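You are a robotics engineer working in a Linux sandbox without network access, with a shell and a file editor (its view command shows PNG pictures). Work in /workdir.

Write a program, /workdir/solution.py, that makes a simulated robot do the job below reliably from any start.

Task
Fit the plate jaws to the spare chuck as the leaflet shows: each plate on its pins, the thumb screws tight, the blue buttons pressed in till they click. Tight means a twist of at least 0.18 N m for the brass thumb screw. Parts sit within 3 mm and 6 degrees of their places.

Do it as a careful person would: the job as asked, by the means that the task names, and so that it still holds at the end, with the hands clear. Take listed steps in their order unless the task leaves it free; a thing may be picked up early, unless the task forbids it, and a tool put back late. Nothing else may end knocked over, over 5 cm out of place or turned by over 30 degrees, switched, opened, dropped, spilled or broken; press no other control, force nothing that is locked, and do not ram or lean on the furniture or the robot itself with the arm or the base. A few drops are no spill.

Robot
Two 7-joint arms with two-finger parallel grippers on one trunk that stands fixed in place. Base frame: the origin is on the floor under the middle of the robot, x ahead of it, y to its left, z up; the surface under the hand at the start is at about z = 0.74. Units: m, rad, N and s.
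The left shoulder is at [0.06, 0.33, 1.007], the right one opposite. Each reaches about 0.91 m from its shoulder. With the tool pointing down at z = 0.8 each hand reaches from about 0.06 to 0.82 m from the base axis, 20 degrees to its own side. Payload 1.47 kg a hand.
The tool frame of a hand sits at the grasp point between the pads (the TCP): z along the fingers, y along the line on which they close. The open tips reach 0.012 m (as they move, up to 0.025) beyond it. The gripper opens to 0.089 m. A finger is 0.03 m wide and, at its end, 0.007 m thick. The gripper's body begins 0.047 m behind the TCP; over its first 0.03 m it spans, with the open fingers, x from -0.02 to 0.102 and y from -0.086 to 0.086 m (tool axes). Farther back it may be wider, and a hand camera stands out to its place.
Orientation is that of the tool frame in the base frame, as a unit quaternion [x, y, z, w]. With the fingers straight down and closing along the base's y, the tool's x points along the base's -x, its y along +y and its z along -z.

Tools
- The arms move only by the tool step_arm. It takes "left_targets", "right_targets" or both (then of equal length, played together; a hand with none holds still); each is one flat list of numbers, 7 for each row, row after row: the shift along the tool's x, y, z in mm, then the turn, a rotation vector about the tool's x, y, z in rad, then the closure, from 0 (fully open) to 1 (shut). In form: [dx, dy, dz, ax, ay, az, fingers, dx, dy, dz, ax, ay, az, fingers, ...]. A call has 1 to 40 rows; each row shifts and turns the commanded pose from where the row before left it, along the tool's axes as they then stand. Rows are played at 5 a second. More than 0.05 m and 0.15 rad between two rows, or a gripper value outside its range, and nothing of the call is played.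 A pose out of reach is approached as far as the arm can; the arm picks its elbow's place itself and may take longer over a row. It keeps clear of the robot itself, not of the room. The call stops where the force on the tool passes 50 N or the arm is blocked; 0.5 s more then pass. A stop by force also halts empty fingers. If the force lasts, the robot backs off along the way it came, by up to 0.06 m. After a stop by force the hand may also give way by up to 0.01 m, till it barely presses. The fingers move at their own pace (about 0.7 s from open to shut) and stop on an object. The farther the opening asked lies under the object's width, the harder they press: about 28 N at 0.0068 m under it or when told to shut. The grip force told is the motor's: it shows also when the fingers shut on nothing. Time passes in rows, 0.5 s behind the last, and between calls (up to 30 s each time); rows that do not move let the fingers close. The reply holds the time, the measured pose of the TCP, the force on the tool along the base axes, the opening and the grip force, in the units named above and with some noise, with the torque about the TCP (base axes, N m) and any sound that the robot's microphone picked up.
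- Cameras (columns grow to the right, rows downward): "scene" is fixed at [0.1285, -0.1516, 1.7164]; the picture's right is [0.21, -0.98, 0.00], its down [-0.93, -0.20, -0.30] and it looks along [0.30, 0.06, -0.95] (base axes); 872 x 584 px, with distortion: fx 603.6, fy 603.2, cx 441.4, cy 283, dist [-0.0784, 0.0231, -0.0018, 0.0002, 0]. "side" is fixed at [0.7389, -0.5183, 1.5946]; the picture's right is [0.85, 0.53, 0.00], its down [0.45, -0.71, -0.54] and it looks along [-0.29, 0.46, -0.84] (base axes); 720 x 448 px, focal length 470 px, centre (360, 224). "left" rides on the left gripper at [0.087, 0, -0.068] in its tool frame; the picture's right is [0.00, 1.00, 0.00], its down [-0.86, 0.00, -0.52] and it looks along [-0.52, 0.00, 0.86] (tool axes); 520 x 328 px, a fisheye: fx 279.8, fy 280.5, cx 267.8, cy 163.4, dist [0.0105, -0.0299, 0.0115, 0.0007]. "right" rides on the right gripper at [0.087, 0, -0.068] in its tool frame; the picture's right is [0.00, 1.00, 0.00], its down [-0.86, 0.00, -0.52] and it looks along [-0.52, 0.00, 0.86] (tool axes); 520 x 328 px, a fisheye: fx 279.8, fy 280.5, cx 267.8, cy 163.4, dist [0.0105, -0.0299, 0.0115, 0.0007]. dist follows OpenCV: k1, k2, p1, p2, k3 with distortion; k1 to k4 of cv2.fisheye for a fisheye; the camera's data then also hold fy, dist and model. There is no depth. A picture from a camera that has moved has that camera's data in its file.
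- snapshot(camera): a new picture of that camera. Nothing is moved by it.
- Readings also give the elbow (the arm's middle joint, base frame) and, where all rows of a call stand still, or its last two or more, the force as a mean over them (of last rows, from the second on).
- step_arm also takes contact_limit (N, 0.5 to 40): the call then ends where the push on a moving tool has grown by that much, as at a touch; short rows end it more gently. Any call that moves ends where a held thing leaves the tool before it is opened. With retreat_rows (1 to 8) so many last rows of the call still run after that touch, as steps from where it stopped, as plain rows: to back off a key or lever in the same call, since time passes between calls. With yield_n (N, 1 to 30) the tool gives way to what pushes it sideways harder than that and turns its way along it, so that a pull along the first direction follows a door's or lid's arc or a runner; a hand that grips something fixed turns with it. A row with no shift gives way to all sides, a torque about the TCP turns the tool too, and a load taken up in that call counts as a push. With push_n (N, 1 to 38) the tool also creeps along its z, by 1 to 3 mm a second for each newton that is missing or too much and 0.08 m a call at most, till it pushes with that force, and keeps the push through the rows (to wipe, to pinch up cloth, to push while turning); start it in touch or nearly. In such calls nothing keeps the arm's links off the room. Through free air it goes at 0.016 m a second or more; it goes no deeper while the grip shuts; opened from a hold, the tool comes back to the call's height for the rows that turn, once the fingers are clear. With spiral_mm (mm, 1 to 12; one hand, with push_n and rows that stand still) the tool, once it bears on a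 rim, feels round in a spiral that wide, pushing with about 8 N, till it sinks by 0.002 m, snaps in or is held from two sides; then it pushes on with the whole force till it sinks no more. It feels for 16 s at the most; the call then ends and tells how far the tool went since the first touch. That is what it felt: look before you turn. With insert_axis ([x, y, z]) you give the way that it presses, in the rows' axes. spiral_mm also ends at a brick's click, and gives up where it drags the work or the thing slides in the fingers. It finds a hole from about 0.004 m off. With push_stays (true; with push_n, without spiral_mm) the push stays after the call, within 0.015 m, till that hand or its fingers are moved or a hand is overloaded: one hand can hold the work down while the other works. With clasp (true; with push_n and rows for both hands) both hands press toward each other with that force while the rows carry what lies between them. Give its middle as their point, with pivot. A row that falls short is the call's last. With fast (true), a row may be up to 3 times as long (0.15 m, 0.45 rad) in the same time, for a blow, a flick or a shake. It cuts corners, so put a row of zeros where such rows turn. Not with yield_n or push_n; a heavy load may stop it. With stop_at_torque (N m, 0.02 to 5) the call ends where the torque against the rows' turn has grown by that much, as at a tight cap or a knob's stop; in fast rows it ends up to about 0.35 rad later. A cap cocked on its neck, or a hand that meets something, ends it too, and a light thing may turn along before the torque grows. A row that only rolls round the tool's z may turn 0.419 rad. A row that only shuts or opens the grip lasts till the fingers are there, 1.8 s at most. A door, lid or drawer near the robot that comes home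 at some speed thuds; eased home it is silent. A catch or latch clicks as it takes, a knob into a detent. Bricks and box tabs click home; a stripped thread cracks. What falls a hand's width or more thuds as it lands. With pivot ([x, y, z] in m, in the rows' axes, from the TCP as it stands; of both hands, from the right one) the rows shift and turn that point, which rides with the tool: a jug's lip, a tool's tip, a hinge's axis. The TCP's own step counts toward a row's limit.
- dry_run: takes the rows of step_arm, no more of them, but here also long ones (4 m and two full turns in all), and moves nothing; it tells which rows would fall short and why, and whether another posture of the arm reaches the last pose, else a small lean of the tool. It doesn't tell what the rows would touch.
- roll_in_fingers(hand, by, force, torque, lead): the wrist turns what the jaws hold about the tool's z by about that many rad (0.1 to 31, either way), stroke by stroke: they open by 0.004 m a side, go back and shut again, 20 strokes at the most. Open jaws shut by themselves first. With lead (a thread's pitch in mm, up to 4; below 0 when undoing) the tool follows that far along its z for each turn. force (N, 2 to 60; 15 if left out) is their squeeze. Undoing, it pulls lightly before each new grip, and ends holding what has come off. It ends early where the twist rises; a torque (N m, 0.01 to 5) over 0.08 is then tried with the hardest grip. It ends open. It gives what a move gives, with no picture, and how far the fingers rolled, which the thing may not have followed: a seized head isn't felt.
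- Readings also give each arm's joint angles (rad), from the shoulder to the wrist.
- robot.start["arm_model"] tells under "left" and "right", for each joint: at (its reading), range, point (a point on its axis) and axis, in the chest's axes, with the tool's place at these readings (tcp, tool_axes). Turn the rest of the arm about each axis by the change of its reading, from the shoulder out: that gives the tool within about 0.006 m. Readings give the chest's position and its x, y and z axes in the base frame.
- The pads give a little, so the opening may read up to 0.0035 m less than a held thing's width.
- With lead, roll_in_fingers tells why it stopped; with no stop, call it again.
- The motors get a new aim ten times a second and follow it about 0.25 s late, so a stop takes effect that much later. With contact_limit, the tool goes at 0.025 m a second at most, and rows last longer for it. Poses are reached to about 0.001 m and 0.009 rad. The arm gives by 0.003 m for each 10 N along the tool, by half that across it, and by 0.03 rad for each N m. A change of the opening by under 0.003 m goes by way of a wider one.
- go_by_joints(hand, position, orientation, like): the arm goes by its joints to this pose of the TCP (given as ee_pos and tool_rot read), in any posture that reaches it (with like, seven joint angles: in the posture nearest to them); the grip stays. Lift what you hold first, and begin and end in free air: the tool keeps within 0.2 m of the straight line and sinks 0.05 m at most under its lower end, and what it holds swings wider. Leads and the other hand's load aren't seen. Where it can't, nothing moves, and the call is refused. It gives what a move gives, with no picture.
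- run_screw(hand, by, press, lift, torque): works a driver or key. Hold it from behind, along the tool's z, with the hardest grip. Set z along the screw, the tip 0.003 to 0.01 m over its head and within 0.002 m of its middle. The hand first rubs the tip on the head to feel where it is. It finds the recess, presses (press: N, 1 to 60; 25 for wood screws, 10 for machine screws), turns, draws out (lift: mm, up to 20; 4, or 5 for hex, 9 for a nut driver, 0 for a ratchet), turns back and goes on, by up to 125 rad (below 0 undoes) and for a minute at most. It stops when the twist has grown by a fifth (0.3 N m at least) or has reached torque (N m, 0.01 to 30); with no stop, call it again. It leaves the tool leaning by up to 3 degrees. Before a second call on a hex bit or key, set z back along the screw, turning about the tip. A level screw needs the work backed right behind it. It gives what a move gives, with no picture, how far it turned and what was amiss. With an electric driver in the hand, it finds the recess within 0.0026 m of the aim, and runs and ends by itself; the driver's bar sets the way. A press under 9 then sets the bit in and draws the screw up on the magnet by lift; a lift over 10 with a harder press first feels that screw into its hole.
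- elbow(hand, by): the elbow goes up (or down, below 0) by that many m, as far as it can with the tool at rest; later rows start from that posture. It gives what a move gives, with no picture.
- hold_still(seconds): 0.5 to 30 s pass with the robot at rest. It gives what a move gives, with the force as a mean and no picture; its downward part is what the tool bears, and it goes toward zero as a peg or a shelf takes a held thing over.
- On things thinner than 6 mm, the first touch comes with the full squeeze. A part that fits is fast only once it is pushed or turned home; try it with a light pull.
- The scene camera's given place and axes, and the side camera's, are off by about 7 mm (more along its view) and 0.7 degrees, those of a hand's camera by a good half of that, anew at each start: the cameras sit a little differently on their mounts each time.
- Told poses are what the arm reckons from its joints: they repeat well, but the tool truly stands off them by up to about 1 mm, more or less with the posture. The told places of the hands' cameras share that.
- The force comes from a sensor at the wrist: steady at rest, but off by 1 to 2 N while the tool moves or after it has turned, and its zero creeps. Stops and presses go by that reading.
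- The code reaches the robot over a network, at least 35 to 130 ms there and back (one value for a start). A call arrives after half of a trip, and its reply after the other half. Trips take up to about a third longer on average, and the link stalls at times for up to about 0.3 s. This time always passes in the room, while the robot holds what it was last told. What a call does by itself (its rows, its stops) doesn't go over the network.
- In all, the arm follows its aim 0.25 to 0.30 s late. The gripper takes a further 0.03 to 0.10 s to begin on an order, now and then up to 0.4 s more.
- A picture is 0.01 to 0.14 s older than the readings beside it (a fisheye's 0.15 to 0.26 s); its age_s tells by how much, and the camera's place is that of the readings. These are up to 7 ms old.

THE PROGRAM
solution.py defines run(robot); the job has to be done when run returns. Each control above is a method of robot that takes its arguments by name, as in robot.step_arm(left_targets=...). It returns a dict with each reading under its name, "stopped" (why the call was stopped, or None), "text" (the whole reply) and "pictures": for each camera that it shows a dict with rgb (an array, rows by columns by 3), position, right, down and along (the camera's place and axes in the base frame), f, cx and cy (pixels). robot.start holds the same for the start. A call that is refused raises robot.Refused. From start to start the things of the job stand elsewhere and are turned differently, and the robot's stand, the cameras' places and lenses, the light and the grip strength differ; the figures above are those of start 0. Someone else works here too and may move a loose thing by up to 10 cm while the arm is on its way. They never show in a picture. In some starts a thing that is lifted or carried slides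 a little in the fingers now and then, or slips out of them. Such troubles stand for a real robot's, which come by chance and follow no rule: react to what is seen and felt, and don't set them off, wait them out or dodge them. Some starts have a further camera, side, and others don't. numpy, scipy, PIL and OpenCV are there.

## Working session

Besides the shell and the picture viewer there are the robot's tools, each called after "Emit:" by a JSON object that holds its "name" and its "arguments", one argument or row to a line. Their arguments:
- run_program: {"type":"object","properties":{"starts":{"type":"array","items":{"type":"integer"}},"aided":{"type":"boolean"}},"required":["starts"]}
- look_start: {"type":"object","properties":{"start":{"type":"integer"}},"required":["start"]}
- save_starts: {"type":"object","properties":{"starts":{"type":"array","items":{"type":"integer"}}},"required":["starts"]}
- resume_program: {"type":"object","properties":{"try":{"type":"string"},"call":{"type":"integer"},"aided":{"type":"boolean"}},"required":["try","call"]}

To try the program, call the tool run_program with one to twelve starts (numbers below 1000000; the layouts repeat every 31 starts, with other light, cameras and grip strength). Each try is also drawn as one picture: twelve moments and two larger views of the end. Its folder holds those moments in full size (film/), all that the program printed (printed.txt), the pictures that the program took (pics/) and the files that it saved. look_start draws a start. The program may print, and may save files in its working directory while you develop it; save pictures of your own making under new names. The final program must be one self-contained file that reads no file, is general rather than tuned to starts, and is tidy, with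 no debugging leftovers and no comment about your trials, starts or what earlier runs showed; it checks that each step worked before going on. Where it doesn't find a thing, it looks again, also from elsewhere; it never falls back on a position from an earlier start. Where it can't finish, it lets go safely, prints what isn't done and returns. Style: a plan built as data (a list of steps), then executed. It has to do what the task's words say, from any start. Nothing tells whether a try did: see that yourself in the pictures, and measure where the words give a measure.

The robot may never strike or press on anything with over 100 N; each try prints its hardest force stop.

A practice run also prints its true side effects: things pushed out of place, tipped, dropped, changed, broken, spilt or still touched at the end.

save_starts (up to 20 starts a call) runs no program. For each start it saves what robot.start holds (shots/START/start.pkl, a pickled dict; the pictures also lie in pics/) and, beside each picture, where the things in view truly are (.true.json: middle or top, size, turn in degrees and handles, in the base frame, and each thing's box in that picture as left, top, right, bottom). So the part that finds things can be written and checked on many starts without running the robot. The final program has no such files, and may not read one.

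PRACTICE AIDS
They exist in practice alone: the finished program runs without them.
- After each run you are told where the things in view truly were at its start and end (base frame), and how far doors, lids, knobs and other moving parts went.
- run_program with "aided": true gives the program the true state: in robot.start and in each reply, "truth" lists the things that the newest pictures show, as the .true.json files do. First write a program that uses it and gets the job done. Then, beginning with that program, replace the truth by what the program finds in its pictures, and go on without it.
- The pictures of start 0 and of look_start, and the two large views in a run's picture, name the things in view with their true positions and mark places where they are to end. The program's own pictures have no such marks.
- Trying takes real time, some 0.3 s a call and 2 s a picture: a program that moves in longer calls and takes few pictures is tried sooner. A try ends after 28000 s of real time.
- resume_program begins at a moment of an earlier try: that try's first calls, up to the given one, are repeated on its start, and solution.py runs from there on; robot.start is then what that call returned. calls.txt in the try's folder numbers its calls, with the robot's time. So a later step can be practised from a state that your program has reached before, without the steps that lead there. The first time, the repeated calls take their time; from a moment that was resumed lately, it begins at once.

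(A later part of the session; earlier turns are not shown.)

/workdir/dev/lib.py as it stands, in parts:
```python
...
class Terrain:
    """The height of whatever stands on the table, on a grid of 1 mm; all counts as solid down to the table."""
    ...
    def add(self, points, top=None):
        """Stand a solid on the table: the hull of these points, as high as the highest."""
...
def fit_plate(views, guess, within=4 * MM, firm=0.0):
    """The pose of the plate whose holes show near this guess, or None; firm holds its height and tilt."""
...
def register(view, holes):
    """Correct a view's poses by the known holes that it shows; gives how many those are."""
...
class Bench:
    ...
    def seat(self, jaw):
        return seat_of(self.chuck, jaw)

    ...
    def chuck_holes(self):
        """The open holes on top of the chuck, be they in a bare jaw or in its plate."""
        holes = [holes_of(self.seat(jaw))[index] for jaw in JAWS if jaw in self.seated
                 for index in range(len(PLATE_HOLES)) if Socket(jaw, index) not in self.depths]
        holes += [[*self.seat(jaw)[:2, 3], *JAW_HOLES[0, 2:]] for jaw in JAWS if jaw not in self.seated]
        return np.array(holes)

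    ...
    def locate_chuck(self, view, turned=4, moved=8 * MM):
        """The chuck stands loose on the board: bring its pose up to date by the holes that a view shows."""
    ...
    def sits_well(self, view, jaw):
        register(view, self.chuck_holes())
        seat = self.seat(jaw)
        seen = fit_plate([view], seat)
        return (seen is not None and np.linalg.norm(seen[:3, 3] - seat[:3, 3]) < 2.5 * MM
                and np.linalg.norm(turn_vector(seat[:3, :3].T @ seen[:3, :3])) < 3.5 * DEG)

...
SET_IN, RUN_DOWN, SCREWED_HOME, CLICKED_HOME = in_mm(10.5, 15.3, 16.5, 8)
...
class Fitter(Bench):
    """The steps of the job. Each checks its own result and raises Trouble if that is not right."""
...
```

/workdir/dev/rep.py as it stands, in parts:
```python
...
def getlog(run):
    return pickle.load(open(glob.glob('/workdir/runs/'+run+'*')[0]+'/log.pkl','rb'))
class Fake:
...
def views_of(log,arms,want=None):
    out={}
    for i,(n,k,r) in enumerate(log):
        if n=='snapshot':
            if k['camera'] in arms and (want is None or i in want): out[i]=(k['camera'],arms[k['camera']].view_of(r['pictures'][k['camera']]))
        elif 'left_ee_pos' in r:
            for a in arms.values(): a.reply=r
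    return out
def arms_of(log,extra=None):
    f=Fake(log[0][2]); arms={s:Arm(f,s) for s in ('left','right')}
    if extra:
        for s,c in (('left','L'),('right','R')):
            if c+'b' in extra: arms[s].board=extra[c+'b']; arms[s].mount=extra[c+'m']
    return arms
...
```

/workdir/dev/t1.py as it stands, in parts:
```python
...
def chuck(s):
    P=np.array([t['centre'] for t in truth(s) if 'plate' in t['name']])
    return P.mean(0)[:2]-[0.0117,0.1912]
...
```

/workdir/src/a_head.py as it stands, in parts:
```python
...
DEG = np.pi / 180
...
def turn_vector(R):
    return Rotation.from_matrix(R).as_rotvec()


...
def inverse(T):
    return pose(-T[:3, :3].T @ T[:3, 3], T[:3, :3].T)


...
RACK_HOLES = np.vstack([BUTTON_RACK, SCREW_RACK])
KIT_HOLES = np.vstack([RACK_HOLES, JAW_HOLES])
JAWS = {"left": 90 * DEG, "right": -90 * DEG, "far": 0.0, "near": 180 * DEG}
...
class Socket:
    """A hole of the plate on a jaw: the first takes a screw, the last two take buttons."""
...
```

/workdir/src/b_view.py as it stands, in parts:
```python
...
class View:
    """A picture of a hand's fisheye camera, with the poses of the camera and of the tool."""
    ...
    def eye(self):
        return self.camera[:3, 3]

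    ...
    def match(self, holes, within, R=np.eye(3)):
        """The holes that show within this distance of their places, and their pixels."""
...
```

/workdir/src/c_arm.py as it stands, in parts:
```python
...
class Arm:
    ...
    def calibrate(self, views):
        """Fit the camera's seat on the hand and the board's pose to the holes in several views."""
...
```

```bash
        self.check_hold(arm, 2 * SCREW.radius)

    def run_down(self, socket):
        """Turn a screw most of its way in, so that it keeps its plate on the jaw while the others are tightened."""
        arm, stroke = self.straddle(socket)
        opening, back = 2 * SCREW.radius + FINGER_PLAY, []
        for _ in range(6):
            self.twist(arm, [*back, 1.0, *stroke[1:]])
            back = [closure_for(opening), *stroke[-2::-1], None]
        self.release(arm, opening)
        self.see_fitted(arm, socket, RUN_DOWN)

    def tighten(self, socket):
        """Turn a screw until it resists a slow trial turn with the full twist, then finish with a brisk turn."""
        arm, stroke = self.straddle(socket)
        opening, back = 2 * SCREW.radius + FINGER_PLAY, []
        trial = [stroke[0] @ pose(R=turn(angle * UP)) for angle in (0.1, 0.2, 0.3, 0.4)]
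        for _ in range(9):
            self.twist(arm, [*back, 1.0])
            if "torque" in (arm.play(trial, rest=0, stop_at_torque=TIGHT)["stopped"] or ""):
                self.twist(arm, [arm.aim @ pose(R=turn(0.41 * row * UP)) for row in range(1, 6)])
                self.release(arm, opening)
                return self.see_fitted(arm, socket, SCREWED_HOME)
            self.twist(arm, [stroke[1], *stroke[2:]])
            back = [closure_for(opening), *stroke[-2::-1], None]
        raise Trouble("the screw does not get tight")

    # ---- fitting plates

    def choose_plate(self, seat):
        """The arm, the plate and the grip on it with the most room, both where it lies and on its seat."""
        if not self.plates:
            self.search()
        body, choices = hand_points(PLATE_WIDTH, PLATE_OPENING)[1], []
        for plate in self.plates:
            terrain = self.terrain([plate])
            for (cost, arm), grip in product(((0, self.left), (2, self.right)), PLATE_GRIPS):
                ends = np.array([plate @ grip, shifted(seat @ grip, 3 * MM * UP)])
                if all(arm.can_work_at(T, terrain) for T in ends):
                    score = room_score(terrain.clearance(shifted(ends, MM * UP), body)).sum() - 4 * arm.distrust(ends[0])
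                    twists = wrap(hand_yaw(ends) - [arm.bearing(T[:3, 3]) for T in ends])
                    far = np.linalg.norm(plate[:3, 3] - seat[:3, 3])
                    choices.append((score - cost - 0.05 * np.ptp(twists) - far, arm, plate, grip))
        if not choices or max(choice[0] for choice in choices) == -np.inf:
            raise Trouble("no plate can be gripped")
        return max(choices, key=lambda choice: choice[0])[1:]

    def fit_jaw_plate(self, jaw):
        seat = self.seat(jaw)
        arm, plate, grip = self.choose_plate(seat)
        arm.set_gap(PLATE_OPENING, now=False)
        self.travel(arm, shifted(plate @ grip, HOVER * UP))
        seen = fit_plate([arm.look()], plate, 5 * MM, firm=1)
        if seen is None:
            self.forget(plate)
            raise Trouble("the plate is no longer where it was")
        held = inverse(grip)
        load = apply(held, np.vstack([PLATE_OUTLINE, PLATE_OUTLINE - PLATE_THICKNESS * UP]))
        self.grasp(arm, plate, seen @ grip, PLATE_WIDTH)
        self.lift(arm, load)
        self.travel(arm, shifted(seat @ grip, 28 * MM * UP), load)
        seated = self.set_on_pins(arm, held, seat)
        # The plate's weight lies over the jaw's end, so it is left leaning inwards on its pins.
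        inwards = shifted(seated, -2.5 * MM * seat[:3, 0])
        arm.move(shifted(inwards, 1.5 * MM * UP))
        arm.move(shifted(inwards, -1.5 * MM * UP))
        arm.set_gap(PLATE_WIDTH + 4 * MM)
        self.release(arm, PLATE_WIDTH + 13 * MM)
        self.seated.add(jaw)
        if not self.sits_well(arm.look(), jaw) and not self.inspect():
            raise Trouble("a plate does not sit level on its pins")

    def set_on_pins(self, arm, held, seat):
        """Line the held plate up by sight and lower it, until it goes down over its pins; gives the tool's pose there."""
        for attempt, peck in enumerate(np.vstack([PECKS[:1], PECKS])):
            self.check_hold(arm, PLATE_WIDTH)
            view = arm.look()
            register(view, self.chuck_holes())
            seen = next((seen for within in (4 * MM, 9 * MM)
                         if (seen := fit_plate([view], view.tool @ held, within)) is not None), None)
            if seen is None:
                raise Trouble("the plate has shifted too far in the fingers")
            held = inverse(view.tool) @ seen
            seated = shifted(seat, np.r_[peck, 0]) @ inverse(seen) @ arm.pose
            arm.fly(shifted(seated, 13 * MM * UP), stride=10 * MM)
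            if attempt:
                arm.feel(shifted(seated, -5 * MM * UP), 12)
                if arm.pose[2, 3] - seated[2, 3] < 0.5 * PIN_HEIGHT:
                    return pose([*arm.pose[:2, 3], seated[2, 3]], arm.pose[:3, :3])
                arm.fly(shifted(seated, 13 * MM * UP), stride=10 * MM)
        raise Trouble("the plate does not go onto its pins")

    # ---- the end

    def check_all(self):
        if not self.inspect():
            raise Trouble("something on the chuck is out of place")

    def withdraw(self):
        self.working.set_gap(FULL_GAP, now=False)
        self.travel(self.working, PARKING[self.working.side])


def in_same_hole(part, other):
    return max(part.lean, other.lean) < 20 * DEG and np.linalg.norm((part.centre - other.centre) * [1, 1, 0.4]) < 5 * MM


E
cat > src/j_plan.py <<'E'
# ---------------------------------------------------------------- the plan

@dataclass
class Step:
    """A step is done once its action has run through; if it has a test, for as long as that holds."""
    name: str
    action: Callable
    test: Callable = None
    tries: int = 8
    ran: bool = False

    def is_done(self):
        return self.test() if self.test else self.ran


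def make_plan(fitter):
    """The leaflet's steps in its order, after the looking and the laying ready."""
    def plate_step(jaw):
        return Step(f"set a plate on the pins of the {jaw} jaw", partial(fitter.fit_jaw_plate, jaw), lambda: jaw in fitter.seated)

    def part_step(name, action, socket, depth, tries=8):
        return Step(f"{name} the {socket.jaw} plate", partial(action, socket), lambda: fitter.depths.get(socket, 0) >= depth, tries)

    screws = [Socket(jaw, 0) for jaw in JAWS]
    buttons = [Socket(jaw, index) for jaw in ("far", "right", "left", "near") for index in (3, 4)]
    return [
        Step("find the board", fitter.find_the_board, tries=1),
        Step("find the plates, screws and buttons", fitter.survey, tries=3),
        Step("stand awkward screws and buttons in the racks", fitter.make_ready, tries=12),
        *(plate_step(jaw) for jaw in JAWS),
        *(part_step("set a thumb screw into", fitter.set_screw, socket, SET_IN) for socket in screws),
        *(part_step("run down the thumb screw of", fitter.run_down, socket, RUN_DOWN, tries=4) for socket in screws),
        *(part_step("tighten the thumb screw of", fitter.tighten, socket, SCREWED_HOME, tries=3) for socket in screws),
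        *(part_step(f"press button {socket.index - 2} into", fitter.press_button, socket, CLICKED_HOME) for socket in buttons),
        Step("look the work over", fitter.check_all, tries=4),
        Step("take the hands clear", fitter.withdraw, tries=2),
    ]


def attempt(name, action, robot):
    try:
        action()
        return True
    except (Trouble, robot.Refused) as trouble:
        print(f"{name}: {trouble}")
        return False


def run(robot):
    fitter = Fitter(robot)
    plan = make_plan(fitter)
    while (open_steps := [step for step in plan if not step.is_done()]) and open_steps[0].tries:
        step = open_steps[0]
        step.tries -= 1
        step.ran = attempt(step.name, step.action, robot)
        if step.ran:
            print("Done:", step.name)
        else:
            attempt("look again", fitter.recover, robot)
    if open_steps:
        attempt("let go", fitter.let_go, robot)
        attempt("take the hands clear", fitter.withdraw, robot)
        print("Not done:", *(step.name for step in open_steps), sep="\n  ")
E
sed -i 's/^from contextlib import suppress/from collections.abc import Callable/; s/^from functools import cache/from functools import cache, partial/' src/a_head.py
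python - <<'E'
s=open('/workdir/dev/full.py').read()
a=s.index("@patch(Fitter,'take')"); b=s.index("_refine=refine")
s=s[:a]+'''@patch(Fitter,'grasp')
def _(old,f,arm,*a):
    try: return old(f,arm,*a)
    finally: P('    grasp gap %.1f force %.1f'%(arm.gap*1e3,arm.reading('gripper_force')),'elbow',arm.reading('elbow'))
@patch(Arm,'lift_elbow')
def _(old,arm):
    n,e,T,t=len(REC.log),arm.reading('elbow'),arm.pose,arm.reply['t']; old(arm)
    if len(REC.log)>n: P('      elbow',e,'->',arm.reading('elbow'),'tool moved',(arm.pose-T)[:3,3]*1e3,'%.1fs'%(arm.reply['t']-t))
@patch(Bench,'locate_chuck')
def _(old,f,view,*a,**k):
    c=f.chuck; old(f,view,*a,**k); note('chuck',f.chuck.copy())
    P('    chuck','NOT LOCATED' if c is f.chuck else '%s yaw %.2f'%(f.chuck[:2,3]*1e3,turn_vector(f.chuck[:3,:3])[2]/DEG))
'''+s[b:]
a=s.index("@patch(Bench,'confirm')"); b=s.index("@patch(Fitter,'in_hand')")
s=s[:a]+'''_borne_out=borne_out
def borne_out(views,part,*a):
    r=_borne_out(views,part,*a); s,share=LAST[0]
    if not STOCK[0]: note('confirm',pp(part),pp(s),share)
    if not STOCK[0] and not (INSPECT[0] and r): P('    confirm',part.kind.name[:2],'ok' if r else 'NO','share %.2f'%share,'shift',(s.centre-part.centre)*1e3,'ang %.1f'%(angle_between(s.axis,part.axis)/DEG))
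    return r
INSPECT=[False]
@patch(Bench,'inspect')
def _(old,f):
    INSPECT[0]=True
    try: r=old(f)
    finally: INSPECT[0]=False
    P('  inspect',r); return r
'''+s[b:]
s=s.replace("t=time.process_time(); old(f,views)","t=time.process_time(); STOCK[0]=True; old(f,views); STOCK[0]=False")
s=s.replace("    note('stock',","    for p in before:\n        if p not in f.parts: print('        gone',pd(p))\n    note('stock',")
a=s.index("_find_plates=find_plates"); b=s.index("_run=run")
s=s[:a]+s[b:]
s=s.replace("if r is None: P('    plate None')\n        else:","if r is None: P('    plate None')\n        elif not INSPECT[0] or np.linalg.norm(turn_vector((inverse(guess)@r)[:3,:3]))>0.03:")
open('/workdir/dev/full.py','w').write(s)
s=open('/workdir/dev/rec.py').read()
s=s.replace("print('   [%d] %s stopped=%s heard=%s'%(len(s.log)-1,name,r.get('stopped'),r.get('heard')))","print('[%d]       %s %s'%(len(s.log)-1,(r.get('stopped') or '').replace('stopped in ','').split('; the comm')[0][:90],'HEARD '+r['heard'] if r.get('heard') else ''))")
open('/workdir/dev/rec.py','w').write(s)
E
./build.sh dev/rec.py dev/full.py && python -c "import solution" && grep -n "FIXED_HOLES\|kit_terrain\|find_board(\|suppress\|\.confirm\|self.park" solution.py
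```

```text
1970:np.set_printoptions(precision=2, suppress=True, linewidth=200)
```

```bash
cd /workdir && cat >> dev/rep.py <<'E'
def event_views(log,ex):
    """views as the program had them (after calibration), by call number"""
    out={}
    for e in ex['ev']:
        if e[1]=='view':
            i,_,side,cam,tool,gap,wood,board=e
            v=View(log[i][2]['pictures'][side],cam.copy(),tool.copy()); v.gap,v.wood=gap,wood; v.side=side; v.board=board; out[i]=v
    return out
def bench_of(log,ex):
    f=Fitter(Fake(log[0][2]))
    for a in f.arms:
        c=a.side[0].upper()
        if c+'b' in ex: a.board,a.mount=ex[c+'b'],ex[c+'m']
    if 'ground' in ex: g=ex['ground']; f.ground=Terrain((g/1e3 if g.dtype==np.uint8 else g).astype(np.float32))
    return f
E
cat > dev/t22.py <<'E'
from rep import *
import time,copy
log,ex=getlog('026_start11'); arms=arms_of(log,ex); a=arms['left']; a.mount=a.told_mount; a.board=ex['Rb']
V=[v for i,(s,v) in views_of(log,arms,range(21,33)).items()]
a.calibrate(V); print('left mount',(inverse(a.told_mount)@a.mount)[:3,3]*1e3,[len(v.match(KIT_HOLES,0.0015)[0]) for v in V],(inverse(ex['Rb'])@a.board)[:3,3]*1e3)
log,ex=getlog('026_start5'); f=bench_of(log,ex)
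ev={e[0]:e for e in ex['ev'] if e[1]=='plate'}
for n,(jaw,calls) in enumerate(zip(JAWS,((54,56),(71,73),(88,90),(105,107)))):
    for i in calls:
        out=[]
        for holes in (np.vstack([RACK_HOLES,f.chuck_holes()]),f.chuck_holes()):
            v=event_views(log,ex)[i]; k=register(v,holes); s=fit_plate([v],ev[i][3]); d=inverse(f.seat(jaw))@s
            out+=[k,d[:3,3]*1e3,turn_vector(d[:3,:3])/DEG]
        print(jaw,i,*out)
    f.seated.add(jaw)
W=event_views(log,ex)
for i in (115,):
    t=time.time(); f.locate_chuck(W[i],30,0.11); print(i,f.chuck[:2,3]*1e3,turn_vector(f.chuck[:3,:3])[2]/DEG,time.time()-t,[f.sits_well(W[i],j) for j in JAWS])
f.depths={Socket('left',0):SCREWED_HOME}
for i in (129,148,150,152,156,183,195,197,199,270):
    f.chuck=np.eye(4); f.seated=set(JAWS)
    t=time.time(); f.locate_chuck(W[i],30,0.11); print(i,f.chuck[:2,3]*1e3,'%.1f'%(turn_vector(f.chuck[:3,:3])[2]/DEG),'%.2fs'%(time.time()-t),[f.sits_well(W[i],j) for j in JAWS])
E
python dev/t22.py
```

```text
left mount [ -1.29   0.28 -11.22] [0, 11, 15, 9, 6, 1] [-0.56 -0.16  0.01]
left 54 3 [ 0.57 -0.07 29.06] [-0.57 -0.3   0.54] 0 [-0.14 -0.46 28.09] [-0.57 -0.17 -0.12]
left 56 0 [ 1.11  0.07 12.99] [ 0.23 -0.39  0.01] 0 [ 1.19 -0.04 13.08] [ 0.27 -0.42 -0.11]
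right 71 10 [ 0.83 -0.27 27.89] [ 0.15 -0.24  0.14] 5 [ 0.87 -0.21 27.71] [ 0.12 -0.15  0.18]
right 73 8 [-0.15 -0.18 13.14] [0.19 0.11 0.17] 5 [-0.35 -0.07 12.79] [0.04 0.21 0.28]
far 88 8 [ 0.24  0.75 28.49] [ 0.49 -0.32  0.04] 6 [ 0.33  0.98 29.36] [ 0.54 -0.83  0.15]
far 90 6 [ 0.64 -0.73 13.59] [-0.12 -0.72 -0.22] 5 [ 0.88 -0.56 13.92] [ 0.01 -0.95 -0.1 ]
near 105 11 [-0.07  0.73 28.17] [-0.1  -0.34  0.56] 11 [-0.07  0.73 28.17] [-0.1  -0.34  0.56]
near 107 10 [-0.03  0.1  13.24] [-0.06 -0.25  0.13] 10 [-0.03  0.1  13.24] [-0.06 -0.25  0.13]
115 [0.27 0.17] -0.12695343415374472 0.1599886417388916 [False, np.True_, np.True_, np.True_]
129 [ 0.9  -0.52] -0.1 0.15s [np.True_, False, False, np.True_]Traceback (most recent call last):
  File "/workdir/dev/t22.py", line 22, in <module>
    t=time.time(); f.locate_chuck(W[i],30,0.11); print(i,f.chuck[:2,3]*1e3,'%.1f'%(turn_vector(f.chuck[:3,:3])[2]/DEG),'%.2fs'%(time.time()-t),[f.sits_well(W[i],j) for j in JAWS])
                                  ~^^^
KeyError: 148
```

```bash
cd /workdir; ls; wc -l src/*.py; cat build.sh
```

```text
build.sh
dev
pics
runs
shots
solution.py
src
start0
util.py
v
  238 src/a_head.py
  200 src/b_view.py
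  256 src/c_arm.py
  148 src/d_terrain.py
  206 src/e_parts.py
   71 src/f_plates.py
  223 src/g_grips.py
  203 src/h_bench.py
  360 src/i_skills.py
   63 src/j_plan.py
 1968 total
#!/bin/bash
cd /workdir; cat src/*.py "$@" > solution.py; cat src/*.py > dev/lib.py
```

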